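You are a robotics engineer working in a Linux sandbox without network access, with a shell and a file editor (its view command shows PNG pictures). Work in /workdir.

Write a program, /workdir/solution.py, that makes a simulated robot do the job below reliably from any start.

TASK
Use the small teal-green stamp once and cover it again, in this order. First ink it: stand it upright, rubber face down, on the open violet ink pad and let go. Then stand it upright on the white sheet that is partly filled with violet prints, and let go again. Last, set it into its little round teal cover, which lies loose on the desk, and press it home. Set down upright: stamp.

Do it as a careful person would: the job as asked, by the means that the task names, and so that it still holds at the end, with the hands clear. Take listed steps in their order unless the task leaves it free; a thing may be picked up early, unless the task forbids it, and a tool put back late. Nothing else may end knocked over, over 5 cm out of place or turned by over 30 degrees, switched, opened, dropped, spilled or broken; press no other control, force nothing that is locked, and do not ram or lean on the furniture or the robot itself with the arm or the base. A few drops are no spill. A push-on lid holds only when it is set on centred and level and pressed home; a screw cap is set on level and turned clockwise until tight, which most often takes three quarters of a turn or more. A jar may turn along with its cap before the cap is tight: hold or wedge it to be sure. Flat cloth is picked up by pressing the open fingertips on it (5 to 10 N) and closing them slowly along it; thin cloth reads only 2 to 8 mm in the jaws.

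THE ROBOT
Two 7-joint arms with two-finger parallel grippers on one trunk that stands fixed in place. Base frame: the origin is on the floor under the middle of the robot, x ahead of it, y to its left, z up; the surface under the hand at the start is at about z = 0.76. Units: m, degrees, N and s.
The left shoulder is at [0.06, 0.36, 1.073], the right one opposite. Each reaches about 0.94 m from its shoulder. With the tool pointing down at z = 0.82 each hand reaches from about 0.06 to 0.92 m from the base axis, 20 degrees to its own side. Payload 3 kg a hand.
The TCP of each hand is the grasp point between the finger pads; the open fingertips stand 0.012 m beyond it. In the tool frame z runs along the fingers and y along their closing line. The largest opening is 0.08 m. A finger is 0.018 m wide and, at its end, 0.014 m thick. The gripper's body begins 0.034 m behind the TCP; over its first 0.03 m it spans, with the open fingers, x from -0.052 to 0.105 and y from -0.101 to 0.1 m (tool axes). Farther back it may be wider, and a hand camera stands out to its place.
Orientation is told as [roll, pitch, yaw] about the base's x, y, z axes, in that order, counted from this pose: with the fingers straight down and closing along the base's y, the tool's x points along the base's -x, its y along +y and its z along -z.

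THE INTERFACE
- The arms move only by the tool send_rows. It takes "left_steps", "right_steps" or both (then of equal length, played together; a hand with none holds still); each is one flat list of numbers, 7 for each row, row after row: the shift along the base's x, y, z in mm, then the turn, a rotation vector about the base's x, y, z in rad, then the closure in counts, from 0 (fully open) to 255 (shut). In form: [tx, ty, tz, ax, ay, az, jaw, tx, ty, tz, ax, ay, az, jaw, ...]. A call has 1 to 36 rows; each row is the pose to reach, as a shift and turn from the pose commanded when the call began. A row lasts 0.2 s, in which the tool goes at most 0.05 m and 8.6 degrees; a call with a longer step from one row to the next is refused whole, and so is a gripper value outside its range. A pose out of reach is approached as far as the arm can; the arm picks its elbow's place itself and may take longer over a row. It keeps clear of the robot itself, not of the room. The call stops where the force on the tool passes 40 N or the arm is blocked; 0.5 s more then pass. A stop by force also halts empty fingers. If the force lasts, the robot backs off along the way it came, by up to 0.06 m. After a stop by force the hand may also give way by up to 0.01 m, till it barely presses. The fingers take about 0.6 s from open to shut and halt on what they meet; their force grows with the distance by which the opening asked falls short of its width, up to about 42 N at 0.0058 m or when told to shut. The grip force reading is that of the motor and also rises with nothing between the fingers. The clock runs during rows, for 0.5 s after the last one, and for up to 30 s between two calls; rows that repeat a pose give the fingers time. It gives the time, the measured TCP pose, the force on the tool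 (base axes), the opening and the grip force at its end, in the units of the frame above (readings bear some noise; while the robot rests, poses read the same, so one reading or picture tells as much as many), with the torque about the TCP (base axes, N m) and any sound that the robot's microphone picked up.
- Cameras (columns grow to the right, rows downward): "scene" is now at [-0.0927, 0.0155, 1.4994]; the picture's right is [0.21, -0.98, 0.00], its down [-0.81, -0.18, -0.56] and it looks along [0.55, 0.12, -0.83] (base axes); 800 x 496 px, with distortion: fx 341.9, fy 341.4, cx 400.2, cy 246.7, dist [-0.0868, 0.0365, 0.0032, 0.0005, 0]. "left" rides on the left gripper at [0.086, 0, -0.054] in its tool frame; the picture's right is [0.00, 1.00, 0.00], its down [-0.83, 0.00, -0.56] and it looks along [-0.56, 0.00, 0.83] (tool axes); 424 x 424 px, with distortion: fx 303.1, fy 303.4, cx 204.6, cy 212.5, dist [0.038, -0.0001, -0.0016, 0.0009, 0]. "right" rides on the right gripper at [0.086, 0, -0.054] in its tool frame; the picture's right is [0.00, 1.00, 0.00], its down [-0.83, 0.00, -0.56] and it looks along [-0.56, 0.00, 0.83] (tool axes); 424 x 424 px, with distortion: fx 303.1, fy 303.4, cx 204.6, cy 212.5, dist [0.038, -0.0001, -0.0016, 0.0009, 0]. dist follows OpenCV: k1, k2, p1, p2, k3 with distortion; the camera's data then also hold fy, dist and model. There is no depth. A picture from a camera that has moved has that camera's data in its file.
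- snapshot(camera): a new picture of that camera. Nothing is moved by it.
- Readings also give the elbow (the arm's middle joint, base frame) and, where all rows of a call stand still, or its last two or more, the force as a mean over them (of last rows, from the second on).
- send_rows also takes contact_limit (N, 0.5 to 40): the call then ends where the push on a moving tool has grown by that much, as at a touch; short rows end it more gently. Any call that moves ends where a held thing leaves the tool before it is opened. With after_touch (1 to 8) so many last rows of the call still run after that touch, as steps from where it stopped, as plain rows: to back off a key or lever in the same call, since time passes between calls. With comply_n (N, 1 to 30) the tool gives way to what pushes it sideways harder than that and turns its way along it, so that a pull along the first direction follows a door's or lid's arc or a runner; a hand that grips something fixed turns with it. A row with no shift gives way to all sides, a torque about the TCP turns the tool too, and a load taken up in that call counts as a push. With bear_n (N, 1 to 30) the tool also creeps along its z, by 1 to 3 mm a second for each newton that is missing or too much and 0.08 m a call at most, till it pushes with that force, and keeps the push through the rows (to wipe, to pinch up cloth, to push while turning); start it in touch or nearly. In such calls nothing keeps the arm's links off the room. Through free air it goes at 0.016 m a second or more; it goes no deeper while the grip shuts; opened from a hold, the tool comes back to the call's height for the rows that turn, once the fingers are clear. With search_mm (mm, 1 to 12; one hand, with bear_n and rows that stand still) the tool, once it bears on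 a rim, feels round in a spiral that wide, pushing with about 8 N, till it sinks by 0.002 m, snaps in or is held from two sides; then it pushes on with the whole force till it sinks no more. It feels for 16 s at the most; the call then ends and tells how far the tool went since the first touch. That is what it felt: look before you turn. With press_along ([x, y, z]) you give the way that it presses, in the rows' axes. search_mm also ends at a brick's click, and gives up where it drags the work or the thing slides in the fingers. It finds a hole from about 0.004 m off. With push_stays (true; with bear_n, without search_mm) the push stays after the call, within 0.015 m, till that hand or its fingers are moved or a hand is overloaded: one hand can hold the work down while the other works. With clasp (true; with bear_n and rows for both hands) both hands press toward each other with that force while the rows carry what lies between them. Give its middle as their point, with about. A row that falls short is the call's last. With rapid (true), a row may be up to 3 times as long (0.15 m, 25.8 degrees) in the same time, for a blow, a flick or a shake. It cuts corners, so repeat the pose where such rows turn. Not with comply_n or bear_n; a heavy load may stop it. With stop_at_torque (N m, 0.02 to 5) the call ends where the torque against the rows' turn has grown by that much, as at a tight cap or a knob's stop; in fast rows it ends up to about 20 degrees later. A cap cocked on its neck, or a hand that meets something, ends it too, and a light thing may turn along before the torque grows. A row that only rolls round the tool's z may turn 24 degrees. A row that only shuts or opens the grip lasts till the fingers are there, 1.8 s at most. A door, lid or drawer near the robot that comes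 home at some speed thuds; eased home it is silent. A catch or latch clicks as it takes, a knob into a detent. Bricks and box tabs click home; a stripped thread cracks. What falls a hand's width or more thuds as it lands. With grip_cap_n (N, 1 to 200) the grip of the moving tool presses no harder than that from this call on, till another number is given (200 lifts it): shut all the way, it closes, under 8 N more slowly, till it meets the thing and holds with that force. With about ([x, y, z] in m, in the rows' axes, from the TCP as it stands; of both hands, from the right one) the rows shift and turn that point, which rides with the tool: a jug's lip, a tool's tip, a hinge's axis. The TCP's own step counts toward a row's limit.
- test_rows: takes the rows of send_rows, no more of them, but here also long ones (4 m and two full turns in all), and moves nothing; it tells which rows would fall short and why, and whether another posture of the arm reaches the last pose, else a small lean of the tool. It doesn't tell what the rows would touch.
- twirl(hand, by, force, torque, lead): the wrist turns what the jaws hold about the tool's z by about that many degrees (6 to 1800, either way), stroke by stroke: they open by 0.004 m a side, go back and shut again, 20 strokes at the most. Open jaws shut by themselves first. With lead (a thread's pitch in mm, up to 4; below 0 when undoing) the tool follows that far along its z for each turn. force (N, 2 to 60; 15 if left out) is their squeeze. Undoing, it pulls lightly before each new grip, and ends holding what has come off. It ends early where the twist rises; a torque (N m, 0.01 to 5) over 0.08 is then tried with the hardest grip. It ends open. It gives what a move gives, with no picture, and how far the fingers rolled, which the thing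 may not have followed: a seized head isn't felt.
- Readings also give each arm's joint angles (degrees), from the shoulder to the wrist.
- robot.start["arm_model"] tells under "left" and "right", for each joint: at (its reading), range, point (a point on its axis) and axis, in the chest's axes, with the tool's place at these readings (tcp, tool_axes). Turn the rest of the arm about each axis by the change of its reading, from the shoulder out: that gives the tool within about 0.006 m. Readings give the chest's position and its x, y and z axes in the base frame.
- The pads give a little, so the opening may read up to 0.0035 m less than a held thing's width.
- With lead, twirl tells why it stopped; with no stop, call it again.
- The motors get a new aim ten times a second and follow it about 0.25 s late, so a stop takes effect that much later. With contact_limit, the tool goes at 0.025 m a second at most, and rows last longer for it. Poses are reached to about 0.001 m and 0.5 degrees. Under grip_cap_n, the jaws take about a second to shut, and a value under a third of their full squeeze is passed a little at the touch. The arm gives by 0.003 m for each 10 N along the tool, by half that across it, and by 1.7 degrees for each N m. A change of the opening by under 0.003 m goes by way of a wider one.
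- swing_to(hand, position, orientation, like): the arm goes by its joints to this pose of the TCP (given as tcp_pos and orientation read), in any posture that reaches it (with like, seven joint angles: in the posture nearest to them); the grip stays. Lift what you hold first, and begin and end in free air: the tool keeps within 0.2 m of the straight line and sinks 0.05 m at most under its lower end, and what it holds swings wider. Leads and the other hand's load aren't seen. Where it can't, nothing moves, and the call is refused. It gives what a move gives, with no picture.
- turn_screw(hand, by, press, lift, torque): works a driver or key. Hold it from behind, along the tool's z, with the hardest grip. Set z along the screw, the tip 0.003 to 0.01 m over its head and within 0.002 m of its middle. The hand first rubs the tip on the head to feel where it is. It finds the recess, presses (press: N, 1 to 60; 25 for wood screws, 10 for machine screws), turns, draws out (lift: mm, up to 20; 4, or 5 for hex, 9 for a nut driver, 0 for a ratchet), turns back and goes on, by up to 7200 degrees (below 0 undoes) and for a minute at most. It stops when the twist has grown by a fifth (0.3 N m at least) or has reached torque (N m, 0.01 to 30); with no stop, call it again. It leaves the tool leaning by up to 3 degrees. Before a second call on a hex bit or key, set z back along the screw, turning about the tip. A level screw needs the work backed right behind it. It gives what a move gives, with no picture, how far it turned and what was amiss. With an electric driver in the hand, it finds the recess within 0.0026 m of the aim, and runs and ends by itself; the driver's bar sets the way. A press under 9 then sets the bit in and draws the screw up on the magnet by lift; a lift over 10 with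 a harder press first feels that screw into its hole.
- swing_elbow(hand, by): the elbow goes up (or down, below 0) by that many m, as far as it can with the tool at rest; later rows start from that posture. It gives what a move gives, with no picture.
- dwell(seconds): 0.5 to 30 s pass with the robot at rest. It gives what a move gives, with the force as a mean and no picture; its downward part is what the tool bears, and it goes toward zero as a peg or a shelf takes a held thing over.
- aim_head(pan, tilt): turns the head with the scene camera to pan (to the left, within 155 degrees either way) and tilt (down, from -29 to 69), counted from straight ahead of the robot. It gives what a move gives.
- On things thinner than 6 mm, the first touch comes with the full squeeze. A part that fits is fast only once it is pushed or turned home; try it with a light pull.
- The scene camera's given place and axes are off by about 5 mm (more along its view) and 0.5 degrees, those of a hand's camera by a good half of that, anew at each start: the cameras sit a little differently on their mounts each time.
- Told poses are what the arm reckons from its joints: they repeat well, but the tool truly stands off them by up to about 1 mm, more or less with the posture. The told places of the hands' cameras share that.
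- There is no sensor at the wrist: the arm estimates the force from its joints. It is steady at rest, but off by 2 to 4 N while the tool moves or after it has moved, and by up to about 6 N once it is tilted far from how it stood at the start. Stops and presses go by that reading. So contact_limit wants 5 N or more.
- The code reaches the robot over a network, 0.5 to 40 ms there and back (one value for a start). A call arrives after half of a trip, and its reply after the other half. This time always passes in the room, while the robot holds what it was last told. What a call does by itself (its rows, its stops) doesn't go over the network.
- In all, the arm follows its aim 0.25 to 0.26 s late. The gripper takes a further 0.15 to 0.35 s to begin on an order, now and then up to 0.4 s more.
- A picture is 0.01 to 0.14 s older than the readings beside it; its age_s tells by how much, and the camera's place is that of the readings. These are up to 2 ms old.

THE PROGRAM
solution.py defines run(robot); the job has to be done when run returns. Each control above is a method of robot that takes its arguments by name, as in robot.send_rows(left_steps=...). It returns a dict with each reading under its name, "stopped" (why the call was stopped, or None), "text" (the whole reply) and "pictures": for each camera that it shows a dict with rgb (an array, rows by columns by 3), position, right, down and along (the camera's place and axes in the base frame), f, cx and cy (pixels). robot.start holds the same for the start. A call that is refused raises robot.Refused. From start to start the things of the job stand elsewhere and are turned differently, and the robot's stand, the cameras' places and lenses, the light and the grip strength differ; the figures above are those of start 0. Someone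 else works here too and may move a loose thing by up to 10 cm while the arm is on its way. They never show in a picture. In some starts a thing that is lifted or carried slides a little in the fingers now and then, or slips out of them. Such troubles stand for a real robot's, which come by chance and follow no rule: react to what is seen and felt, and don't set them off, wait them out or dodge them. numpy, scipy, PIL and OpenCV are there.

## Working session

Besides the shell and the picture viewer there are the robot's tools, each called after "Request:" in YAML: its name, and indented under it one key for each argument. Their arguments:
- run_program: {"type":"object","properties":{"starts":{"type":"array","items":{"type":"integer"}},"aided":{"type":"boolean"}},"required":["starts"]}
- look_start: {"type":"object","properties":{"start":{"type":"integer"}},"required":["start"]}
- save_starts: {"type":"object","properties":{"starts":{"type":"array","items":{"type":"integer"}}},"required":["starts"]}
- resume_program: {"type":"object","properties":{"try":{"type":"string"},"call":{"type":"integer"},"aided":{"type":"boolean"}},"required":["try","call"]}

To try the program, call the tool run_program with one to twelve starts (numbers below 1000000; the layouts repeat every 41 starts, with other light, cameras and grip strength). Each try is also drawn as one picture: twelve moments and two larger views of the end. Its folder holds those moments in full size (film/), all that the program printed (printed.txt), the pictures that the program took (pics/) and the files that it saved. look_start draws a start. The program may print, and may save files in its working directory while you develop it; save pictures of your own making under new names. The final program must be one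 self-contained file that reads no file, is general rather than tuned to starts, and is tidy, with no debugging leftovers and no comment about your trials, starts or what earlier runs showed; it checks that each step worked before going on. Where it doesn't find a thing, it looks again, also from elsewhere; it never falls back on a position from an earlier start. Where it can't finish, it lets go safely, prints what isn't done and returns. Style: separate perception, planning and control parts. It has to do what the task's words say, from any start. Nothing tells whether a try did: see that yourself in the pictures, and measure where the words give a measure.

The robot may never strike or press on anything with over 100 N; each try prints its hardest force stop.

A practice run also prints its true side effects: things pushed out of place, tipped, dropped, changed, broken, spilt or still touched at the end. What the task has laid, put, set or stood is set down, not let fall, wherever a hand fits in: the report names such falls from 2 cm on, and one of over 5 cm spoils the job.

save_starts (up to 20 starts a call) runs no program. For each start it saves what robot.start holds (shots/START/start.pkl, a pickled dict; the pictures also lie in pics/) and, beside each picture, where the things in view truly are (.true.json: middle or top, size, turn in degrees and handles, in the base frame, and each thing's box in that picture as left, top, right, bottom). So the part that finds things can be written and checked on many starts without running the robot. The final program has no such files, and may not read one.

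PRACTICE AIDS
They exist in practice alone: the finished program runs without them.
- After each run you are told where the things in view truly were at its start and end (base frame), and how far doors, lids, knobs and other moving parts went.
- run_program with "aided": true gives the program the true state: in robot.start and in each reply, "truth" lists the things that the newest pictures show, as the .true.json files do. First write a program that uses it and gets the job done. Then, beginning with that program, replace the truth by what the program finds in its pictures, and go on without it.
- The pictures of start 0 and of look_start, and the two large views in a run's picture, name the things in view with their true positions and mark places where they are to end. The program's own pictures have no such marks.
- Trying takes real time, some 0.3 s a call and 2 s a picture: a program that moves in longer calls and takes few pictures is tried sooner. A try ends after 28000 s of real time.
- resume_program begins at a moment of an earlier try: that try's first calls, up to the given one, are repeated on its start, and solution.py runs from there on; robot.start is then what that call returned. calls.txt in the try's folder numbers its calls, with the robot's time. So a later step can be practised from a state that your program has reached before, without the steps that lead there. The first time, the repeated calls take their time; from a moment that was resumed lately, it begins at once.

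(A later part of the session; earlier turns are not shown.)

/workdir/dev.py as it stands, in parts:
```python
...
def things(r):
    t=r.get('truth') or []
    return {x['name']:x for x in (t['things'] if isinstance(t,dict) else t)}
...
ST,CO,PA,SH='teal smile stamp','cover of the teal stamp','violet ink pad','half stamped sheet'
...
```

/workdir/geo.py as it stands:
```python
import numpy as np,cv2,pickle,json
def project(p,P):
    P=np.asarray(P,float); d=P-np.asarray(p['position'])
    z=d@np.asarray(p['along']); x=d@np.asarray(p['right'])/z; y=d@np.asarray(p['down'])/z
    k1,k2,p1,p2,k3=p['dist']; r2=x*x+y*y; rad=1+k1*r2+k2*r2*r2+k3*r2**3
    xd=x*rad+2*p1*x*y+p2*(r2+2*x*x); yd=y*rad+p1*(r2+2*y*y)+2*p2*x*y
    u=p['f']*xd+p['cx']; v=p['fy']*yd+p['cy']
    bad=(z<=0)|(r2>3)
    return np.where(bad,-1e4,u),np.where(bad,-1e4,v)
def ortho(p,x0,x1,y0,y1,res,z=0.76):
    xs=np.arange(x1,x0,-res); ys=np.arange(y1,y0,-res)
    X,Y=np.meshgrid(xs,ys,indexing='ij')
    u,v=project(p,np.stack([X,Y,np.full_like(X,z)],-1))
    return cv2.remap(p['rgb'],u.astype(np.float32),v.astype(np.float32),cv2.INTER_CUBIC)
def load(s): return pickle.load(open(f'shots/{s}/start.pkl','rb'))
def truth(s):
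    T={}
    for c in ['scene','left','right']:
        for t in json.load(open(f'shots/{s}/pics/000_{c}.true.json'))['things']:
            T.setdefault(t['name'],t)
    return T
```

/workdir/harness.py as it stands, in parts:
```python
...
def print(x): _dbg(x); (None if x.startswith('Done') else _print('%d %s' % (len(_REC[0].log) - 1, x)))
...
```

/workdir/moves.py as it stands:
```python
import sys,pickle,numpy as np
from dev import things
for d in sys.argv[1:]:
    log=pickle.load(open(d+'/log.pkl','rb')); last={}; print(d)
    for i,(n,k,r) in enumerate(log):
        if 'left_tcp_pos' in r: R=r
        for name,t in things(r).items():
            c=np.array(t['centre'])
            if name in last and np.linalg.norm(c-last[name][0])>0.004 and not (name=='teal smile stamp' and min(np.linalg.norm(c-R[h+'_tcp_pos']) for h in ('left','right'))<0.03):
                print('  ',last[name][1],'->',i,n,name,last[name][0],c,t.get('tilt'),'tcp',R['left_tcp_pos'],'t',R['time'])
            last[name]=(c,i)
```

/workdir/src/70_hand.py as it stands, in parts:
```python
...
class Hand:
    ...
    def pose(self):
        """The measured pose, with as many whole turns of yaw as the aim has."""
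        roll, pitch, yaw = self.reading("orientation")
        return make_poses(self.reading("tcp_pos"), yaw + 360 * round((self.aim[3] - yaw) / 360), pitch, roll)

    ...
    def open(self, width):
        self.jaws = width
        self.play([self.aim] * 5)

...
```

Request:
run_program:
  starts: [1,2,4,5,6,7,8,9,10,12]
  aided: true

```text
start 1: the program ran to its end; ended at 131 s after 73 calls; force stops 0; side effects: none; picture: runs/022_start1/film.png
truly, at the start (base frame, m): teal smile stamp middle [0.63, 0.169, 0.78], turned 133.0 degrees; violet ink pad middle [0.599, 0.003, 0.766], turned -92.0 degrees; half stamped sheet middle [0.673, -0.191, 0.76], its own corners [[0.513, -0.105, 0.76], [0.539, -0.314, 0.76], [0.834, -0.277, 0.76], [0.808, -0.069, 0.761]], 100% lying open; cover of the teal stamp middle [0.685, 0.094, 0.763], turned 5.0 degrees; lid of the violet ink pad middle [0.75, 0.2, 0.766], turned -90.0 degrees; pink wink stamp middle [0.688, -0.065, 0.782], turned -50.0 degrees; cover of the pink stamp middle [0.688, -0.065, 0.763], turned -50.0 degrees; cream heart stamp middle [0.721, -0.059, 0.782], turned -100.0 degrees
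truly, at the end (base frame, m): teal smile stamp middle [0.684, 0.094, 0.782], turned 131.0 degrees; violet ink pad middle [0.6, 0.003, 0.766], turned -92.0 degrees; half stamped sheet middle [0.675, -0.191, 0.76], its own corners [[0.515, -0.105, 0.76], [0.54, -0.313, 0.76], [0.835, -0.277, 0.76], [0.809, -0.068, 0.761]], 100% lying open; cover of the teal stamp middle [0.684, 0.094, 0.763], turned 5.0 degrees; lid of the red ink pad middle [0.59, -0.73, 0.77], turned -86.0 degrees; red ink pad middle [0.59, -0.728, 0.766], turned -86.0 degrees
73 calls, pictures 24, cpu 17

start 2: the program ran to its end; ended at 204 s after 110 calls; force stops 0; side effects: none; picture: runs/022_start2/film.png
truly, at the start (base frame, m): teal smile stamp middle [0.522, 0.295, 0.78], turned 97.0 degrees; violet ink pad middle [0.486, 0.12, 0.766], turned 89.0 degrees; half stamped sheet middle [0.623, -0.091, 0.76], its own corners [[0.463, -0.005, 0.76], [0.489, -0.214, 0.76], [0.784, -0.177, 0.76], [0.758, 0.031, 0.761]], 100% lying open; cover of the teal stamp middle [0.819, 0.358, 0.763], turned 111.0 degrees; pink wink stamp middle [0.638, 0.035, 0.782], turned -50.0 degrees; lid of the violet ink pad middle [0.7, 0.3, 0.766], turned -90.0 degrees; cover of the pink stamp middle [0.638, 0.035, 0.763], turned -50.0 degrees; cream heart stamp middle [0.671, 0.041, 0.782], turned -100.0 degrees
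truly, at the end (base frame, m): teal smile stamp middle [0.819, 0.358, 0.782], turned -173.0 degrees; violet ink pad middle [0.486, 0.119, 0.766], turned 89.0 degrees; half stamped sheet middle [0.621, -0.092, 0.76], its own corners [[0.46, -0.008, 0.76], [0.487, -0.216, 0.76], [0.782, -0.177, 0.76], [0.755, 0.031, 0.761]], 100% lying open; cover of the teal stamp middle [0.819, 0.358, 0.763], turned 111.0 degrees; lid of the red ink pad middle [0.54, -0.63, 0.77], turned -86.0 degrees; red ink pad middle [0.54, -0.628, 0.766], turned -86.0 degrees; lid of the green ink pad middle [0.535, -0.75, 0.77], turned -93.0 degrees; pink wink stamp middle [0.638, 0.035, 0.782], turned -50.0 degrees; green ink pad middle [0.535, -0.748, 0.766], turned -93.0 degrees; lid of the violet ink pad middle [0.7, 0.3, 0.766], turned -90.0 degrees; cream heart stamp middle [0.671, 0.041, 0.782], turned -100.0 degrees
45 On the way to the printed sheet: the left arm was stopped in row 19 (left hand): the held thing left the tool; the commanded pose is now the measured one.
73 On the way to the teal cover: the left arm was stopped in row 20 (left hand): the held thing left the tool; the commanded pose is now the measured one.
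86 On the way to the teal cover: the left arm was stopped in row 8 (left hand): the held thing left the tool; the commanded pose is now the measured one.
110 calls, pictures 34, cpu 19

start 4: the program ran to its end; ended at 148 s after 77 calls; force stops 0; side effects: none; picture: runs/022_start4/film.png
truly, at the start (base frame, m): teal smile stamp middle [0.681, 0.254, 0.78], turned -93.0 degrees; violet ink pad middle [0.797, 0.135, 0.766], turned -143.0 degrees; half stamped sheet middle [0.723, -0.141, 0.76], its own corners [[0.563, -0.055, 0.76], [0.589, -0.264, 0.76], [0.884, -0.227, 0.76], [0.858, -0.019, 0.761]], 100% lying open; cover of the teal stamp middle [0.902, 0.107, 0.763], turned 124.0 degrees; pink wink stamp middle [0.738, -0.015, 0.782], turned -50.0 degrees; cream heart stamp middle [0.771, -0.009, 0.782], turned -100.0 degrees; cover of the pink stamp middle [0.738, -0.015, 0.763], turned -50.0 degrees; cover of the cream stamp middle [0.771, -0.009, 0.763], turned -100.0 degrees; lid of the violet ink pad middle [0.8, 0.25, 0.766], turned -90.0 degrees
truly, at the end (base frame, m): teal smile stamp middle [0.902, 0.107, 0.782], turned -8.0 degrees; violet ink pad middle [0.798, 0.134, 0.766], turned -143.0 degrees; half stamped sheet middle [0.718, -0.141, 0.76], its own corners [[0.56, -0.05, 0.76], [0.58, -0.259, 0.76], [0.876, -0.232, 0.76], [0.856, -0.023, 0.761]], 100% lying open; cover of the teal stamp middle [0.902, 0.107, 0.763], turned 124.0 degrees; lid of the red ink pad middle [0.64, -0.68, 0.77], turned -86.0 degrees; red ink pad middle [0.64, -0.678, 0.766], turned -86.0 degrees
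77 calls, pictures 24, cpu 17

start 5: the program ran to its end; ended at 157 s after 86 calls; force stops 0; side effects: none; picture: runs/022_start5/film.png
truly, at the start (base frame, m): teal smile stamp middle [0.641, 0.257, 0.78], turned -95.0 degrees; violet ink pad middle [0.618, 0.132, 0.766], turned -75.0 degrees; half stamped sheet middle [0.723, -0.091, 0.76], its own corners [[0.563, -0.005, 0.76], [0.589, -0.214, 0.76], [0.884, -0.177, 0.76], [0.858, 0.031, 0.761]], 100% lying open; cover of the teal stamp middle [0.92, 0.322, 0.763], turned -83.0 degrees; pink wink stamp middle [0.738, 0.035, 0.782], turned -50.0 degrees; cover of the pink stamp middle [0.738, 0.035, 0.763], turned -50.0 degrees; cream heart stamp middle [0.771, 0.041, 0.782], turned -100.0 degrees; cover of the cream stamp middle [0.771, 0.041, 0.763], turned -100.0 degrees; lid of the violet ink pad middle [0.8, 0.3, 0.766], turned -90.0 degrees
truly, at the end (base frame, m): teal smile stamp middle [0.92, 0.322, 0.782], turned -81.0 degrees; violet ink pad middle [0.619, 0.132, 0.766], turned -75.0 degrees; half stamped sheet middle [0.722, -0.092, 0.76], its own corners [[0.562, -0.007, 0.76], [0.588, -0.215, 0.76], [0.883, -0.178, 0.76], [0.856, 0.031, 0.761]], 100% lying open; cover of the teal stamp middle [0.92, 0.322, 0.763], turned -83.0 degrees; lid of the red ink pad middle [0.64, -0.63, 0.77], turned -86.0 degrees; red ink pad middle [0.64, -0.628, 0.766], turned -86.0 degrees
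45 On the way to the printed sheet: the left arm was stopped in row 16 (left hand): the held thing left the tool; the commanded pose is now the measured one.
86 calls, pictures 27, cpu 18

start 6: the program ran to its end; ended at 128 s after 73 calls; force stops 0; side effects: none; picture: runs/022_start6/film.png
truly, at the start (base frame, m): teal smile stamp middle [0.611, 0.116, 0.78], turned -67.0 degrees; violet ink pad middle [0.527, 0.05, 0.766], turned -29.0 degrees; half stamped sheet middle [0.623, -0.141, 0.76], its own corners [[0.463, -0.055, 0.76], [0.489, -0.264, 0.76], [0.784, -0.227, 0.76], [0.758, -0.019, 0.761]], 100% lying open; cover of the teal stamp middle [0.584, 0.265, 0.763], turned 173.0 degrees; lid of the violet ink pad middle [0.7, 0.25, 0.766], turned -90.0 degrees; pink wink stamp middle [0.638, -0.015, 0.782], turned -50.0 degrees; cream heart stamp middle [0.671, -0.009, 0.782], turned -100.0 degrees; cover of the pink stamp middle [0.638, -0.015, 0.763], turned -50.0 degrees; cover of the cream stamp middle [0.671, -0.009, 0.763], turned -100.0 degrees
truly, at the end (base frame, m): teal smile stamp middle [0.584, 0.265, 0.782], turned -67.0 degrees; violet ink pad middle [0.527, 0.05, 0.766], turned -29.0 degrees; half stamped sheet middle [0.624, -0.141, 0.76], its own corners [[0.466, -0.052, 0.76], [0.487, -0.26, 0.76], [0.783, -0.23, 0.76], [0.761, -0.021, 0.761]], 100% lying open; cover of the teal stamp middle [0.584, 0.265, 0.763], turned 173.0 degrees; lid of the red ink pad middle [0.54, -0.68, 0.77], turned -86.0 degrees; red ink pad middle [0.54, -0.678, 0.766], turned -86.0 degrees; lid of the violet ink pad middle [0.7, 0.25, 0.766], turned -90.0 degrees
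73 calls, pictures 24, cpu 18

start 7: the program ran to its end; ended at 172 s after 93 calls; force stops 0; side effects: none; picture: runs/022_start7/film.png
truly, at the start (base frame, m): teal smile stamp middle [0.516, 0.324, 0.78], turned -50.0 degrees; violet ink pad middle [0.486, 0.199, 0.766], turned -113.0 degrees; half stamped sheet middle [0.623, -0.141, 0.76], its own corners [[0.463, -0.055, 0.76], [0.489, -0.264, 0.76], [0.784, -0.227, 0.76], [0.758, -0.019, 0.761]], 100% lying open; cover of the teal stamp middle [0.767, 0.014, 0.763], turned 80.0 degrees; pink wink stamp middle [0.638, -0.015, 0.782], turned -50.0 degrees; cover of the pink stamp middle [0.638, -0.015, 0.763], turned -50.0 degrees; cream heart stamp middle [0.671, -0.009, 0.782], turned -100.0 degrees; cover of the cream stamp middle [0.671, -0.009, 0.763], turned -100.0 degrees; lid of the violet ink pad middle [0.7, 0.25, 0.766], turned -90.0 degrees
truly, at the end (base frame, m): teal smile stamp middle [0.767, 0.013, 0.782], turned -64.0 degrees; violet ink pad middle [0.487, 0.199, 0.766], turned -113.0 degrees; half stamped sheet middle [0.623, -0.14, 0.76], its own corners [[0.464, -0.053, 0.76], [0.488, -0.261, 0.76], [0.783, -0.227, 0.76], [0.759, -0.019, 0.761]], 100% lying open; cover of the teal stamp middle [0.767, 0.013, 0.763], turned 80.0 degrees; lid of the red ink pad middle [0.54, -0.68, 0.77], turned -86.0 degrees; red ink pad middle [0.54, -0.678, 0.766], turned -86.0 degrees; lid of the violet ink pad middle [0.7, 0.25, 0.766], turned -90.0 degrees
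49 On the way to the printed sheet: the stamp was stopped before it was lined up.
52 On the way to the printed sheet: the left arm was stopped in row 14 (left hand): the held thing left the tool; the commanded pose is now the measured one.
93 calls, pictures 30, cpu 19

start 8: the program ran to its end; ended at 160 s after 86 calls; force stops 0; side effects: none; picture: runs/022_start8/film.png
truly, at the start (base frame, m): teal smile stamp middle [0.57, 0.293, 0.78], turned -10.0 degrees; violet ink pad middle [0.513, 0.052, 0.766], turned 28.0 degrees; half stamped sheet middle [0.623, -0.141, 0.76], its own corners [[0.463, -0.055, 0.76], [0.489, -0.264, 0.76], [0.784, -0.227, 0.76], [0.758, -0.019, 0.761]], 100% lying open; cover of the teal stamp middle [0.829, 0.278, 0.763], turned 172.0 degrees; pink wink stamp middle [0.638, -0.015, 0.782], turned -50.0 degrees; cover of the pink stamp middle [0.638, -0.015, 0.763], turned -50.0 degrees; cream heart stamp middle [0.671, -0.009, 0.782], turned -100.0 degrees; cover of the cream stamp middle [0.671, -0.009, 0.763], turned -100.0 degrees; lid of the violet ink pad middle [0.7, 0.25, 0.766], turned -90.0 degrees
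truly, at the end (base frame, m): teal smile stamp middle [0.829, 0.278, 0.782], turned 105.0 degrees; violet ink pad middle [0.514, 0.051, 0.766], turned 28.0 degrees; half stamped sheet middle [0.623, -0.141, 0.76], its own corners [[0.463, -0.054, 0.76], [0.488, -0.263, 0.76], [0.783, -0.228, 0.76], [0.758, -0.019, 0.761]], 100% lying open; cover of the teal stamp middle [0.829, 0.278, 0.763], turned 172.0 degrees; lid of the red ink pad middle [0.54, -0.68, 0.77], turned -86.0 degrees; red ink pad middle [0.54, -0.678, 0.766], turned -86.0 degrees; lid of the violet ink pad middle [0.7, 0.25, 0.766], turned -90.0 degrees
62 On the way to the teal cover: the left arm was stopped in row 16 (left hand): the held thing left the tool; the commanded pose is now the measured one.
86 calls, pictures 27, cpu 17

start 9: the program ran to its end; ended at 303 s after 183 calls; force stops 0; side effects: none; picture: runs/022_start9/film.png
truly, at the start (base frame, m): teal smile stamp middle [0.719, 0.168, 0.78], turned -99.0 degrees; violet ink pad middle [0.609, 0.058, 0.766], turned -158.0 degrees; half stamped sheet middle [0.723, -0.141, 0.76], its own corners [[0.563, -0.055, 0.76], [0.589, -0.264, 0.76], [0.884, -0.227, 0.76], [0.858, -0.019, 0.761]], 100% lying open; cover of the teal stamp middle [0.893, 0.134, 0.763], turned -135.0 degrees; lid of the violet ink pad middle [0.8, 0.25, 0.766], turned -90.0 degrees; pink wink stamp middle [0.738, -0.015, 0.782], turned -50.0 degrees; cover of the pink stamp middle [0.738, -0.015, 0.763], turned -50.0 degrees; cream heart stamp middle [0.771, -0.009, 0.782], turned -100.0 degrees
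truly, at the end (base frame, m): teal smile stamp middle [0.668, -0.142, 0.78], turned -18.0 degrees; violet ink pad middle [0.61, 0.058, 0.766], turned -157.0 degrees; half stamped sheet middle [0.724, -0.141, 0.76], its own corners [[0.564, -0.055, 0.76], [0.589, -0.263, 0.76], [0.884, -0.228, 0.76], [0.858, -0.019, 0.761]], 100% lying open; lid of the red ink pad middle [0.64, -0.68, 0.77], turned -86.0 degrees; red ink pad middle [0.64, -0.678, 0.766], turned -86.0 degrees
45 On the way to the printed sheet: the left arm was stopped in row 11 (left hand): the held thing left the tool; the commanded pose is now the measured one.
99 On the way to the teal cover: the cover did not snap on.
107 On the way to the teal cover: the stamp came to rest on the cover's rim.
115 On the way to the teal cover: the stamp came to rest on the cover's rim.
123 On the way to the teal cover: the stamp came to rest on the cover's rim.
133 On the way to the teal cover: the stamp came to rest on the cover's rim.
141 On the way to the teal cover: the stamp came to rest on the cover's rim.
151 On the way to the teal cover: the stamp came to rest on the cover's rim.
161 On the way to the teal cover: the stamp came to rest on the cover's rim.
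169 On the way to the teal cover: the stamp came to rest on the cover's rim.
181 On the way to the teal cover: the stamp came to rest on the cover's rim.
181 Gave up: 10 attempts failed. Not done: cover the stamp.
183 The arm is not back at rest: the left arm was stopped in row 16 (left hand): the held thing left the tool; the commanded pose is now the measured one.
183 calls, pictures 72, cpu 31

start 10: the program ran to its end; ended at 132 s after 73 calls; force stops 0; side effects: none; picture: runs/022_start10/film.png
truly, at the start (base frame, m): teal smile stamp middle [0.788, 0.086, 0.78], turned 163.0 degrees; violet ink pad middle [0.694, 0.049, 0.766], turned 99.0 degrees; half stamped sheet middle [0.623, -0.191, 0.76], its own corners [[0.463, -0.105, 0.76], [0.489, -0.314, 0.76], [0.784, -0.277, 0.76], [0.758, -0.069, 0.761]], 100% lying open; cover of the teal stamp middle [0.862, 0.072, 0.763], turned 97.0 degrees; pink wink stamp middle [0.638, -0.065, 0.782], turned -50.0 degrees; lid of the violet ink pad middle [0.7, 0.2, 0.766], turned -90.0 degrees; cover of the pink stamp middle [0.638, -0.065, 0.763], turned -50.0 degrees; cream heart stamp middle [0.671, -0.059, 0.782], turned -100.0 degrees; cover of the cream stamp middle [0.671, -0.059, 0.763], turned -100.0 degrees
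truly, at the end (base frame, m): teal smile stamp middle [0.862, 0.072, 0.782], turned 104.0 degrees; violet ink pad middle [0.695, 0.049, 0.766], turned 99.0 degrees; half stamped sheet middle [0.632, -0.196, 0.76], its own corners [[0.469, -0.116, 0.76], [0.502, -0.323, 0.76], [0.795, -0.276, 0.76], [0.762, -0.069, 0.761]], 100% lying open; cover of the teal stamp middle [0.862, 0.072, 0.763], turned 97.0 degrees; lid of the red ink pad middle [0.54, -0.73, 0.77], turned -86.0 degrees; red ink pad middle [0.54, -0.728, 0.766], turned -86.0 degrees; lid of the violet ink pad middle [0.7, 0.2, 0.766], turned -90.0 degrees
73 calls, pictures 24, cpu 19

start 12: the program ran to its end; ended at 146 s after 79 calls; force stops 0; side effects: none; picture: runs/022_start12/film.png
truly, at the start (base frame, m): teal smile stamp middle [0.595, 0.288, 0.78], turned 89.0 degrees; violet ink pad middle [0.703, 0.155, 0.766], turned 85.0 degrees; half stamped sheet middle [0.623, -0.141, 0.76], its own corners [[0.463, -0.055, 0.76], [0.489, -0.264, 0.76], [0.784, -0.227, 0.76], [0.758, -0.019, 0.761]], 100% lying open; cover of the teal stamp middle [0.56, 0.228, 0.763], turned -86.0 degrees; pink wink stamp middle [0.638, -0.015, 0.782], turned -50.0 degrees; cream heart stamp middle [0.671, -0.009, 0.782], turned -100.0 degrees; cover of the pink stamp middle [0.638, -0.015, 0.763], turned -50.0 degrees; cover of the cream stamp middle [0.671, -0.009, 0.763], turned -100.0 degrees; lid of the violet ink pad middle [0.7, 0.25, 0.766], turned -90.0 degrees
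truly, at the end (base frame, m): teal smile stamp middle [0.561, 0.229, 0.782], turned 60.0 degrees; violet ink pad middle [0.703, 0.155, 0.766], turned 85.0 degrees; half stamped sheet middle [0.622, -0.141, 0.76], its own corners [[0.462, -0.054, 0.76], [0.487, -0.263, 0.76], [0.782, -0.227, 0.76], [0.757, -0.019, 0.761]], 100% lying open; cover of the teal stamp middle [0.561, 0.229, 0.763], turned -86.0 degrees; lid of the red ink pad middle [0.54, -0.68, 0.77], turned -86.0 degrees; red ink pad middle [0.54, -0.678, 0.766], turned -86.0 degrees; lid of the violet ink pad middle [0.7, 0.25, 0.766], turned -90.0 degrees
23 On the way to the violet ink pad: the stamp is not where it was.
79 calls, pictures 26, cpu 20
```

```bash
cd /workdir && sed -n '6,200p' runs/022_start9/debug.txt | cut -c1-170 | head -90; python3 moves.py runs/022_start9 runs/022_start2 runs/022_start5 runs/022_start7 runs/022_start8
```

```text
   21 plan_carry left pitch 0>0 yaw -15>-15 z 0.816 cost 13
   23 find stamp True [718.7 168.3 760. ] tilt 0 sup 0.99 err [-0.3  0.3 -0.4] true tilt 0
   26 find stamp True [718.5 168.3 760. ] tilt 0 sup 1.00 err [-0.5  0.3 -0.4] true tilt 0
   30 look_holding foot [ 0.5 -0.1 30.5] axis [-0.3  0.1] sup 0.96 open 18.4 z 25.1 tilt 0.7 err [-0.6 -0.  -0.2] true tilt 1
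   30 find pad True [608.4  57.3 772. ]
   32 look_holding foot [ 0.5 -0.5 30.4] axis [-0.3  0.9] sup 1.00 open 18.4 z 17.3 tilt 1.3 err [-0.3 -0.1 -0.1] true tilt 1
   34 dab True z 42.7 F [-2.0, 1.4, 13.0]
   37 find stamp True [608.9  57.  772. ] tilt 0 sup 0.89 err [-0.1  0.  -0.4] true tilt 0
Done: ink the stamp.
   37 plan_carry left pitch 0>0 yaw -15>-15 z 0.816 cost 6
   39 find stamp True [608.8  57.1 772. ] tilt 0 sup 0.96 err [-0.2  0.1 -0.4] true tilt 0
   42 find stamp True [609.   57.3 772. ] tilt 0 sup 0.96 err [-0.   0.3 -0.4] true tilt 0
   [45 send_rows] stopped in row 11 (left hand): the held thing left the tool; the commanded pose is now the
On the way to the printed sheet: the left arm was stopped in row 11 (left hand): the held thing left the tool; the commanded pose is now the measured one.
   49 find stamp True [623.4  -6.5 774.7] tilt 100 sup 0.81 err [-0.1  0.7  0.1] true tilt 101
   49 plan_carry left pitch -22>58 yaw -247>-247 z 0.797 cost 122
   52 find stamp True [624.3  -7.3 774.3] tilt 100 sup 0.99 err [ 0.6 -0.1 -0.3] true tilt 101
   55 find stamp True [624.1  -7.7 773.9] tilt 100 sup 0.86 err [ 0.5 -0.5 -0.8] true tilt 101
   63 find stamp True [631.4 -24.6 759.9] tilt 0 sup 0.96 err [ 0.4  0.4 -0.5] true tilt 0
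   63 plan_carry left pitch 0>0 yaw -240>-240 z 0.816 cost 12
   65 find stamp True [631.  -24.2 759.9] tilt 0 sup 0.90 err [-0.   0.8 -0.5] true tilt 0
   68 find stamp True [631.3 -24.5 759.9] tilt 0 sup 0.96 err [ 0.3  0.5 -0.5] true tilt 0
   72 look_holding foot [ 0.3 -0.1 29.3] axis [0. 0.] sup 1.00 open 18.7 z 26.6 tilt 0.2 err [ 0.3 -0.4 -0.7] true tilt 0
   72 find sheet True [ 650.4 -158.7  760. ]
   74 look_holding foot [ 0.4 -0.3 29.3] axis [-0.1  0.4] sup 1.00 open 18.7 z 5.0 tilt 0.5 err [ 1.   0.3 -0.3] true tilt 0
   76 dab True z 30.4 F [-0.7, 0.2, 8.5]
   79 find stamp True [ 650.3 -158.5  760. ] tilt 0 sup 0.95 err [ 1.3  0.5 -0.4] true tilt 0
Done: stamp the sheet.
   79 plan_carry left pitch 32>32 yaw -240>-195 z 0.816 cost 31
   81 find stamp True [ 650.1 -158.7  760. ] tilt 0 sup 0.93 err [ 1.1  0.3 -0.4] true tilt 0
   84 find stamp True [ 650.  -158.4  760. ] tilt 0 sup 0.90 err [ 1.   0.6 -0.4] true tilt 0
   89 look_holding foot [-18.6  -2.5  32.3] axis [29.1  4.4] sup 0.61 open 17.6 z 18.6 tilt 4.4 err [-1.5  2.2 -4.8] true tilt 2
   89 find cover True [893.7 134.1 762. ] sup 1.00 err [ 0.7  0.1 -0.1] true tilt 0
   91 look_holding foot [-18.3   0.1  32.4] axis [29.   0.5] sup 0.74 open 17.6 z 11.2 tilt 3.7 err [-2.2  0.5 -4.2] true tilt 3
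   93 look_holding foot [-19.2   0.6  32.4] axis [29.7 -0.5] sup 0.55 open 17.6 z 10.4 tilt 1.5 err [-2.6  1.1 -5. ] true tilt 1
   [94 send_rows] stopped in row 14 (left hand): the force on the tool changed by as much as was asked; the 
   94 touch_down True z 39.1 F [0.0, -0.5, 3.3]
   95 look_holding foot [-18.8   0.1  32.4] axis [29.4  0.4] sup 0.50 open 17.6 z 1.7 tilt 0.5 err [-2.7  0.9 -4.7] true tilt 1
   97 dab True z 38.1 F [-1.8, 0.2, 10.3]
   99 dab True z 36.0 F [-1.1, -0.1, 17.9]
On the way to the teal cover: the cover did not snap on.
  101 look_holding foot [-15.2   0.2  26.1] axis [29.7  0.2] sup 0.75 open 17.8 z 33.2 tilt 0.8 err [-2.4  1.3  1.8] true tilt 17
  101 find cover True [899.1 132.8 762. ] sup 0.77 err [ 1.1  0.8 -0.1] true tilt 0
  103 look_holding foot [-15.7  -0.4  26.2] axis [30.   1.2] sup 0.69 open 17.8 z 25.2 tilt 1.3 err [-2.2  1.1  1.8] true tilt 17
  103 find cover True [898.9 132.7 762. ] sup 1.00 err [ 0.9  0.7 -0.1] true tilt 0
  105 look_holding foot [-15.8  -0.5  26.2] axis [30.1  1.2] sup 0.69 open 17.8 z 10.7 tilt 1.4 err [-2.8  1.5  1.3] true tilt 17
   [106 send_rows] stopped in row 10 (left hand): the force on the tool changed by as much as was asked; the 
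  106 touch_down True z 37.1 F [-0.7, -0.8, 3.9]
  107 look_holding foot [-15.8  -0.3  26. ] axis [30.2  1. ] sup 0.76 open 17.8 z 6.6 tilt 1.4 err [-1.8  1.1  2.3] true tilt 18
On the way to the teal cover: the stamp came to rest on the cover's rim.
  109 look_holding foot [-15.7  -0.5  26.2] axis [30.   1.2] sup 0.59 open 17.8 z 25.1 tilt 1.4 err [-2.1  1.4  1.7] true tilt 17
  109 find cover True [900.3 132.  762. ] sup 0.73 err [ 0.3 -0.  -0.1] true tilt 0
  111 look_holding foot [-16.   -0.1  26.1] axis [30.3  0.7] sup 0.62 open 17.8 z 26.0 tilt 1.6 err [-2.6  1.2  1.6] true tilt 17
  111 find cover True [900.2 132.  762. ] sup 1.00 err [ 0.2  0.  -0.1] true tilt 0
  113 look_holding foot [-15.4  -0.3  26.2] axis [29.8  1.1] sup 0.81 open 17.8 z 11.1 tilt 1.1 err [-2.   0.7  1.7] true tilt 18
   [114 send_rows] stopped in row 9 (left hand): the force on the tool changed by as much as was asked; the c
  114 touch_down True z 38.3 F [-0.7, -1.5, 4.6]
  115 look_holding foot [-15.7  -0.4  26.2] axis [30.   1.2] sup 0.70 open 17.8 z 7.8 tilt 1.3 err [-2.8  1.6  1.4] true tilt 18
On the way to the teal cover: the stamp came to rest on the cover's rim.
  117 look_holding foot [-15.8   1.3  26.2] axis [30.1 -1.6] sup 0.75 open 17.8 z 25.8 tilt 2.5 err [-2.7  1.   1.5] true tilt 18
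  117 find cover True [900.3 129.9 762. ] sup 0.74 err [ 0.3 -1.1 -0.1] true tilt 0
  119 look_holding foot [-15.5   0.3  26.3] axis [29.8 -0. ] sup 0.83 open 17.8 z 25.0 tilt 1.1 err [-1.6  1.2  1.6] true tilt 18
  119 find cover True [900.4 131.8 762. ] sup 1.00 err [ 0.4  0.8 -0.1] true tilt 0
  121 look_holding foot [-15.9  -0.5  26.3] axis [30.   1.2] sup 0.80 open 17.8 z 11.2 tilt 1.4 err [-2.2  1.   1.8] true tilt 18
   [122 send_rows] stopped in row 10 (left hand): the force on the tool changed by as much as was asked; the 
  122 touch_down True z 37.7 F [1.1, -0.5, 3.5]
  123 look_holding foot [-15.7   0.9  26.2] axis [30.  -0.9] sup 0.77 open 17.8 z 7.2 tilt 1.7 err [-2.6  0.4  1.8] true tilt 18
On the way to the teal cover: the stamp came to rest on the cover's rim.
  125 look_holding foot [-15.8  -0.4  26.3] axis [30.   1.1] sup 0.65 open 17.8 z 25.3 tilt 1.1 err [-2.1  1.2  1.9] true tilt 18
  125 find cover False
  127 look_holding foot [-15.9  -0.5  26.4] axis [30.1  1.2] sup 0.75 open 17.8 z 25.5 tilt 1.1 err [-2.6  1.2  2.1] true tilt 18
  127 find cover True [900.9 129.9 762. ] sup 0.93 err [ 0.9 -0.1 -0.1] true tilt 0
  129 look_holding foot [-15.5  -0.   26.3] axis [29.8  0.5] sup 0.79 open 17.8 z 25.1 tilt 1.1 err [-1.6  1.4  1.8] true tilt 17
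  129 find cover True [901.3 130.2 762. ] sup 1.00 err [ 1.3  0.2 -0.1] true tilt 0
  131 look_holding foot [-15.9  -0.5  26.3] axis [30.1  1.2] sup 0.80 open 17.8 z 10.7 tilt 1.2 err [-1.9  1.   1.3] true tilt 18
   [132 send_rows] stopped in row 8 (left hand): the force on the tool changed by as much as was asked; the c
  132 touch_down True z 37.8 F [-0.1, -1.5, 4.0]
  133 look_holding foot [-15.6  -0.1  26.2] axis [30.   0.7] sup 0.83 open 17.8 z 7.3 tilt 0.9 err [-2.6  1.3  1.9] true tilt 18
On the way to the teal cover: the stamp came to rest on the cover's rim.
  135 look_holding foot [-16.   -0.6  26.2] axis [30.3  1.3] sup 0.72 open 17.8 z 25.9 tilt 1.5 err [-2.6  1.1  1.5] true tilt 18
  135 find cover True [902.5 130.4 762. ] sup 0.73 err [ 0.5  0.4 -0.1] true tilt 0
  137 look_holding foot [-15.9  -0.5  26.4] axis [30.   1.2] sup 0.61 open 17.8 z 24.7 tilt 1.2 err [-2.2  1.2  1.4] true tilt 18
  137 find cover True [902.3 130.6 762. ] sup 1.00 err [ 0.3  0.6 -0.1] true tilt 0
  139 look_holding foot [-16.7  -0.9  27.8] axis [30.   1.1] sup 0.60 open 17.5 z 9.4 tilt 1.1 err [-2.4  1.4  1. ] true tilt 18
   [140 send_rows] stopped in row 8 (left hand): the force on the tool changed by as much as was asked; the c
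  140 touch_down True z 39.3 F [-0.5, -0.9, 3.4]
  141 look_holding foot [-16.7   0.   27.8] axis [30.1 -0.3] sup 0.59 open 17.5 z 6.9 tilt 1.4 err [-3.2  1.2  1.5] true tilt 18
On the way to the teal cover: the stamp came to rest on the cover's rim.
  143 look_holding foot [-16.4  -0.9  28. ] axis [29.7  0.9] sup 0.55 open 17.5 z 25.1 tilt 0.7 err [-2.   1.7  0.8] true tilt 18
  143 find cover False
runs/022_start9
   44 -> 45 send_rows teal smile stamp [0.609 0.057 0.792] [ 0.631 -0.025  0.771] 101 tcp [0.6296, -0.0545, 0.8163] t 82.6
   97 -> 98 send_rows cover of the teal stamp [0.895 0.133 0.763] [0.899 0.133 0.763] 0 tcp [0.8949, 0.1347, 0.7952] t 181.1
   182 -> 183 send_rows teal smile stamp [ 0.775 -0.093  0.801] [ 0.668 -0.142  0.78 ] 0 tcp [0.6222, -0.1502, 0.8161] t 303.4
runs/022_start2
   44 -> 45 send_rows teal smile stamp [0.481 0.119 0.792] [ 0.523 -0.014  0.78 ] 0 tcp [0.5448, -0.0809, 0.816] t 87.1
   72 -> 73 send_rows teal smile stamp [ 0.549 -0.11   0.78 ] [0.622 0.094 0.78 ] 0 tcp [0.6343, 0.1148, 0.816] t 137.1
   85 -> 86 send_rows teal smile stamp [0.767 0.287 0.804] [0.782 0.311 0.78 ] 0 tcp [0.8231, 0.3612, 0.8161] t 162.8
runs/022_start5
   44 -> 45 send_rows teal smile stamp [0.618 0.133 0.792] [0.631 0.032 0.78 ] 0 tcp [0.6403, -0.0328, 0.8153] t 82.5
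runs/022_start7
   51 -> 52 send_rows teal smile stamp [ 0.556 -0.163  0.791] [ 0.539 -0.073  0.78 ] 0 tcp [0.5269, -0.0046, 0.8167] t 100.4
runs/022_start8
   61 -> 62 send_rows teal smile stamp [ 0.55  -0.153  0.78 ] [ 0.576 -0.057  0.78 ] 0 tcp [0.5922, 0.0031, 0.8166] t 111.2
```

```bash
cd /workdir && sed -n '14,30p' runs/022_start7/debug.txt | cut -c1-200; cat t4.py; cat dev.py | head -60; cat t13.py
```

```text
Done: ink the stamp.
   38 plan_carry left pitch 0>0 yaw -45>-45 z 0.816 cost 12
   40 find stamp True [486.4 198.9 772. ] tilt 0 sup 0.93 err [ 0.4 -1.1 -0.4] true tilt 0
   43 find stamp True [486.4 198.7 772. ] tilt 0 sup 0.95 err [ 0.4 -1.3 -0.4] true tilt 0
   48 look_holding foot [ 0.2 -0.2 29.8] axis [-0.1  0.3] sup 0.55 open 18.6 z 26.3 tilt 0.6 err [ 0.2 -0.5 -1. ] true tilt 0
   48 find sheet True [ 554.5 -161.6  760. ]
   [49 send_rows] stopped in row 7 (left hand): the force on the tool changed by as much as was asked; the c
On the way to the printed sheet: the stamp was stopped before it was lined up.
   [52 send_rows] stopped in row 14 (left hand): the held thing left the tool; the commanded pose is now the
On the way to the printed sheet: the left arm was stopped in row 14 (left hand): the held thing left the tool; the commanded pose is now the measured one.
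   56 find stamp False
   58 find stamp True [538.7 -73.8 760. ] tilt 0 sup 0.78 err [-0.3 -0.8 -0.4] true tilt 0
   58 plan_carry left pitch 0>0 yaw 30>30 z 0.816 cost 6
   60 find stamp True [538.8 -74.  760. ] tilt 0 sup 0.90 err [-0.2 -1.  -0.4] true tilt 0
   63 find stamp True [538.5 -73.9 760. ] tilt 0 sup 0.95 err [-0.5 -0.9 -0.4] true tilt 0
   67 look_holding foot [-0.4 -0.1 29.9] axis [-0.1 -0. ] sup 0.78 open 18.6 z 26.5 tilt 0.2 err [-0.7 -0.3  0.1] true tilt 1
   67 find sheet True [ 554.5 -161.6  760. ]
from dev import *
import time,sys
def setup(s,hand='left'):
    d=load(s); T=truth(s)
    t,n,f,w=true_desk(T); desk=Desk(t,n,f,w)
    ob=Obstacles(desk)
    m=np.array(T['half stamped sheet']['centre'])
    for a,l in ((0.015,0.126),(0.048,0.132)): ob=ob.changed(m+a*heading(t)+l*heading(t+90),0.016,0.045)
    arm=Arm(d['arm_model'][hand],d['chest position'],d['chest axes'])
    o=d[hand+'_orientation']
    return d,T,desk,ob,arm,np.radians(d[hand+'_joint angles']),np.array([*d[hand+'_tcp_pos'],o[2],o[1],o[0]])
def go(P,path,tips=None):
    q,least,_=P.trace(P.joints,path[None],P.fingers,P.obstacles)
    P.joints,P.pose=q[0],path[-1]; return least[0]
np.set_printoptions(precision=3,suppress=True,linewidth=200)
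if __name__=='__main__':
  for s in map(int,sys.argv[1:]):
    d,T,desk,ob,arm,q,pose=setup(s)
    foot=lambda n:np.array([*T[n]['centre'][:2],T[n].get('foot_top_z',[.76,.76])[1 if 'pad' in n else 0]])
    st=foot('teal smile stamp')
    P=Planner(arm,q,pose,0.08,ob.changed(st,0.014,0.04)); t0=time.time(); out=''
    for k in range(5):
        r=P.route_to_view(desk.place(desk.near+0.25,desk.wall-0.18-0.11*k),0.42)
        out+=' none' if r is None else ' (%d %d %d)'%(r[-1,3],r[-1,4],1000*go(P,r))
    print(s,out,'%.1fs'%(time.time()-t0),end=' ')
    for n in ('violet ink pad','half stamped sheet','cover of the teal stamp'):
        t0=time.time(); P.obstacles=ob.changed(st,0.014,st[2]-.72)
        c=P.carry(st,foot(n),ob)
        if c is None: print('| NONE',end=' '); continue
        m=go(P,c.approach); P.obstacles=ob; P.fingers=finger_balls(0.02); m2=go(P,np.vstack([P.pose[None],c.transfer,shifted(c.transfer[-1],0.03*UP)[None]])); P.fingers=finger_balls(0.05)
        print('| p%d y%d>%d z%.2f m%d %d c%d %.1fs'%(c.transfer[0,4],c.transfer[0,3],c.transfer[-1,3],c.transfer[0,2],m*1000,m2*1000,c.cost,time.time()-t0),end=' ')
        st=foot(n)
    print()
import glob,pickle,json,numpy as np,cv2
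src=''.join(open(f).read() for f in sorted(glob.glob('/workdir/src/*.py')))
exec(compile(src,'sol','exec'))
from geo import load,truth
def true_desk(T):
    c=np.array(T['half stamped sheet']['own_corners']); turn=bearing(c[3]-c[0])-7.0
    m=c.mean(0); a=m@heading(turn); l=m@heading(turn+90)
    return turn,a-0.623+0.44,a-0.623+1.0,l+0.591
np.set_printoptions(precision=3,suppress=True,linewidth=200)
import os
def runlog(d):
    log=pickle.load(open(d+'/log.pkl','rb'))
    fs=sorted(glob.glob(d+'/pics/*.png'),key=lambda f:int(os.path.basename(f).split('_')[0]))
    rest=[f for f in fs if not os.path.basename(f).startswith('000_')]
    for c,p in log[0][2]['pictures'].items(): p['rgb']=cv2.imread(f'{d}/pics/000_{c}.png')[...,::-1].copy()
    for n,k,r in log[1:]:
        for c,p in r['pictures'].items():
            f=rest.pop(0); assert c in f,(f,c); p['rgb']=cv2.imread(f)[...,::-1].copy(); p['file']=f
    return log
class Fake:
    class Refused(Exception): pass
    def __init__(s,start): s.start=start
def things(r):
    t=r.get('truth') or []
    return {x['name']:x for x in (t['things'] if isinstance(t,dict) else t)}
def shots(d,corr=None):
    """[(camera, view, truth, readings, file)] for each snapshot."""
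    log=runlog(d); body=Body(Fake(log[0][2])); H={n:Hand(body,n) for n in ('left','right')}; T=things(log[0][2]); out=[]
    for n,c in (corr or {}).items(): H[n].correction=c
    for n,k,r in log[1:]:
        T={**T,**things(r)}
        if n=='snapshot':
            c=k['camera']; v=View.of(r['pictures'][c])
            out.append((c,H[c].dress(v) if c in H else v,T,body.readings,r['pictures'][c]['file']))
        elif 'left_tcp_pos' in r: body.readings=r
    return out
def save(name,im): cv2.imwrite('/workdir/v/'+name+'.png',np.clip(im,0,255).astype(np.uint8)[...,::-1] if im.ndim==3 else np.clip(im,0,255).astype(np.uint8))
def tile(ims,cols):
    ims=list(ims); h=max(i.shape[0] for i in ims); w=max(i.shape[1] for i in ims)
    ims=[np.pad(i,((0,h-i.shape[0]),(0,w-i.shape[1]),(0,0))) for i in ims]
    while len(ims)%cols: ims.append(np.zeros_like(ims[0]))
    return np.vstack([np.hstack(ims[i:i+cols]) for i in range(0,len(ims),cols)])
ST,CO,PA,SH='teal smile stamp','cover of the teal stamp','violet ink pad','half stamped sheet'
def calibrated(d):
    S=[s for s in shots(d) if s[0]=='left']; c=np.array(S[5][2][SH]['centre'])
    x=calibrate([s[1] for s in S[3:9]],c)
    return shots(d,{'left':x})
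def draw(view,pieces,size=240,half=None):
    p=pieces[0]; c=view.project(p.middle); half=half or int(0.034*303/np.linalg.norm(p.middle-view.position)); k=size/(2*half)
    M=np.array([[-k,0,size/2+k*c[0]],[0,-k,size/2+k*c[1]]])
    im=view.rgb*1.4; im[~view.clear]*=[1,.6,.6]
    im=cv2.warpAffine(im,M,(size,size),flags=cv2.INTER_CUBIC)
    for p,col in zip(pieces,[(255,255,0),(255,0,255),(255,255,255)]):
        pts,n=outline(view,p)
        for u in view.project(p.foot+pts@p.frame)@M[:,:2].T+M[:,2]: cv2.circle(im,(int(round(u[0])),int(round(u[1]))),0,col,-1)
    return im
def label(im,t):
    for i,l in enumerate(t.split('\n')): cv2.putText(im,l,(2,11+12*i),0,.38,(255,255,255))
    return im
from t9 import *
# crops round the stamp: run dir, call numbers
def bycall(d):
    S=shots(d,corr_of(d)); log=pickle.load(open(d+'/log.pkl','rb')); idx=[i for i,(n,_,_) in enumerate(log) if n=='snapshot']
    return dict(zip(idx,S))
if __name__=='__main__':
    ims=[]
    for a in sys.argv[1:]:
        d,calls=a.split(':'); B=bycall('runs/'+d)
        for c in map(int,calls.split(',')):
            s=B[c]; T=s[2][ST]; p=Piece(STAMP,np.array(T['centre'])-0.02*UP,UP)
            ims.append(label(draw(s[1],[p],300),d[4:]+' %d'%c))
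    save('a',tile(ims,6))
```

```bash
cd /workdir && cat t9.py; cat > show.py <<'E'
import sys,pickle,numpy as np
from dev import things
d=sys.argv[1]; a,b=map(int,sys.argv[2:4]); log=pickle.load(open('runs/'+d+'/log.pkl','rb')); h=sys.argv[4] if len(sys.argv)>4 else 'left'
for i in range(a,b+1):
    n,k,r=log[i]
    if n=='snapshot': print(i,n); continue
    rows=np.reshape(k.get(h+'_steps',np.zeros(7)),(-1,7)); t=things(r).get('teal smile stamp',{})
    print(i,n,len(rows),rows[-1].round(2).tolist(),{x:y for x,y in k.items() if 'steps' not in x},'tcp',r[h+'_tcp_pos'],r[h+'_orientation'],'F',r[h+'_ft_force'],'op',r[h+'_opening'],'J',r[h+'_joint angles'],t.get('centre'),t.get('tilt'),(r['stopped'] or '')[:40])
E
python3 show.py 022_start7 44 52
```

```text
from dev import *
import sys
def corr_of(d):
    import re
    c={}
    for l in open(d+'/printed.txt'):
        m=re.search(r'calibrate \[(.*)\]',l)
        if m: c['left' if 'left' not in c else 'right']=np.array(m.group(1).split(),float)/1000
    return c
def zoom(view,piece,k=4,w=100,h=170,edges=None):
    c=view.project(piece.middle); M=np.array([[-k,0,k*w/2+k*c[0]],[0,-k,k*h/2-40+k*c[1]]])
    im=view.rgb*1.3; im[~view.clear]*=[1,.6,.6]
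    im=cv2.warpAffine(im,M,(k*w,k*h),flags=cv2.INTER_CUBIC)
    pts,n=outline(view,piece); px=view.project(piece.foot+pts@piece.frame)
    for u in px@M[:,:2].T+M[:,2]: cv2.circle(im,(int(round(u[0])),int(round(u[1]))),1,(255,255,0),-1)
    if edges:
        e,good=edges(view,px,n)
        for u in e[good]@M[:,:2].T+M[:,2]: cv2.circle(im,(int(round(u[0])),int(round(u[1]))),1,(255,0,0),-1)
    return im
def old_edges(view,px,n):
    signal = smooth(view.rgb[..., 1] - 1.15 * view.rgb[..., 0], 0.8)
    e,s,seen=teal_edges(view,signal,px,n,4); return e,seen&(s>max(2,0.2*np.percentile(s,75)))
if __name__=='__main__':
    d='runs/011_start0'; S=shots(d,corr_of(d)); ims=[]
    for s in S:
        n=int(os.path.basename(s[4])[:3])
        if n in (32,36,40,70,77,101):
            T=s[2][ST]; p=Piece(STAMP,np.array(T['centre'])-0.02*UP,UP)
            p=fit_outline(s[1],p,(0.002,0.002,0,0,0))
            print(n,(p.middle-T['centre'])*1000,p.support)
            ims.append(label(zoom(s[1],p,edges=old_edges),str(n)))
    save('a',tile(ims,3))
44 send_rows 5 [0.23, 0.15, -0.2, 0.0, -0.0, -0.0, 95.62] {'contact_limit': 10.0} tcp [0.4864, 0.1987, 0.8018] [0.3, 0.1, -44.9] F [-0.7, 1.0, 1.8] op 0.0502 J [10.2, 17.7, 8.9, 144.9, -9.8, 17.8, -16.9] [0.486, 0.2, 0.792] 0 
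45 send_rows 7 [0.0, 0.0, 0.0, 0.0, 0.0, 0.0, 255.0] {'grip_cap_n': 25.0} tcp [0.4864, 0.1986, 0.8018] [0.3, 0.1, -44.9] F [-0.8, 0.9, 1.7] op 0.0186 J [10.2, 17.7, 8.9, 144.9, -9.8, 17.8, -16.9] [0.485, 0.2, 0.792] 0 
46 send_rows 20 [50.88, -258.81, 14.2, -0.0, 0.0, -0.0, 255.0] {} tcp [0.537, -0.06, 0.8156] [-0.2, -0.1, -45.3] F [-0.9, 1.1, -0.6] op 0.0186 J [29.8, 36.6, 11.9, 107.2, -11.4, 37.3, 3.2] [0.536, -0.059, 0.806] 0 
47 send_rows 11 [21.5, -105.77, 0.0, 0.0, 0.0, 0.0, 255.0] {} tcp [0.5584, -0.1656, 0.8161] [-0.3, -0.1, -45.3] F [-0.9, 1.8, -0.3] op 0.0186 J [37.3, 50.2, 11.8, 81.8, -11.7, 49.0, 7.3] [0.558, -0.165, 0.807] 0 
48 snapshot
49 send_rows 11 [-3.51, 4.04, -21.33, 0.0, 0.0, 0.0, 255.0] {'contact_limit': 10.0} tcp [0.5567, -0.1643, 0.8052] [-0.2, -0.4, -45.3] F [-0.6, 0.9, 1.8] op 0.0143 J [37.4, 50.8, 11.6, 82.6, -11.9, 47.4, 7.5] [0.556, -0.163, 0.78] 0 stopped in row 7 (left hand): the force 
50 send_rows 5 [0.0, 0.0, 10.66, 0.0, 0.0, 0.0, 255.0] {} tcp [0.5564, -0.164, 0.8157] [0.1, 0.1, -45.3] F [-0.1, 0.6, 0.1] op 0.0143 J [37.5, 49.8, 11.6, 82.5, -11.9, 48.9, 7.6] [0.556, -0.163, 0.791] 1 
51 snapshot
52 send_rows 20 [-48.98, 253.92, 0.3, 0.0, 0.0, 0.0, 255.0] {} tcp [0.5269, -0.0046, 0.8167] [0.0, 0.2, -44.9] F [0.2, 1.2, -0.1] op 0.0 J [26.1, 31.0, 11.7, 117.2, -11.2, 33.0, 0.6] [0.539, -0.073, 0.78] 0 stopped in row 14 (left hand): the held 
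```

```bash
cd /workdir && sed -i "s#for l in open(d+'/printed.txt'):#for l in open(d+('/debug.txt' if os.path.exists(d+'/debug.txt') else '/printed.txt')):#" t9.py && cat > slides.py <<'E'
import sys,pickle,numpy as np,os
from dev import *
for d in sys.argv[1:]:
    if not os.path.exists(d+'/log.pkl'): continue
    log=pickle.load(open(d+'/log.pkl','rb')); last=None; out=[]; tc=0
    for i,(n,k,r) in enumerate(log):
        if n!='send_rows': continue
        h='left' if 'left_steps' in k else 'right'; t=things(r).get(ST)
        if k[h+'_steps'][-1]<255: last=None; continue
        if not t: continue
        o=r[h+'_orientation']; pose=np.array([*r[h+'_tcp_pos'],o[2],o[1],o[0]])
        rel=1000*(np.array(t['centre'])-pose[:3]); op=1000*r[h+'_opening']
        if last is not None:
            tc+=r['time']-last[2]
            if abs(op-last[1])>0.25 or abs(rel[2]-last[0][2])>1.6: out.append('%d:%s'%(i,'OUT' if op<5 else 'dz%.1f dop%.1f'%(rel[2]-last[0][2],op-last[1])))
        last=(rel,op,r['time']) if op>5 else None
    print(d[5:],'held %.0fs'%tc,' | '.join(out))
E
python3 slides.py runs/01[3-9]_* runs/02[0-2]_*
```

```text
013_start0 held 50s 
013_start1 held 42s 68:dz-0.3 dop-0.4
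013_start2 held 12s 
013_start4 held 30s 
019_start11 held 38s 
019_start16 held 28s 
019_start17 held 23s 
019_start18 held 25s 
019_start2 held 15s 45:OUT
019_start26 held 23s 
019_start27 held 29s 
019_start28 held 25s 
019_start4 held 24s 
019_start5 held 26s 45:dz-1.5 dop-0.4
019_start7 held 22s 35:dz-1.6 dop-0.3
019_start9 held 23s 
021_start0 held 36s 
021_start3 held 51s 30:OUT | 42:dz-11.0 dop0.0 | 43:dz-1.4 dop-0.4 | 76:dz1.0 dop0.4
022_start1 held 33s 45:dz-1.5 dop-0.4
022_start10 held 35s 29:dz-1.1 dop-0.5 | 45:dz-1.4 dop-0.4 | 62:dz-0.7 dop-0.7
022_start12 held 38s 
022_start2 held 47s 34:dz0.0 dop0.3 | 45:OUT | 73:OUT | 85:dz-2.3 dop-0.5 | 86:OUT
022_start4 held 49s 
022_start5 held 38s 29:dz-2.1 dop-0.8 | 45:OUT
022_start6 held 33s 33:dz0.2 dop0.3
022_start7 held 46s 49:dz-16.1 dop-4.3 | 52:OUT
022_start8 held 41s 62:OUT | 74:dz-2.0 dop-0.6
022_start9 held 171s 45:OUT | 58:dz-9.6 dop0.0 | 87:dz-3.3 dop-2.4 | 138:dz-1.3 dop-0.3 | 183:OUT
```

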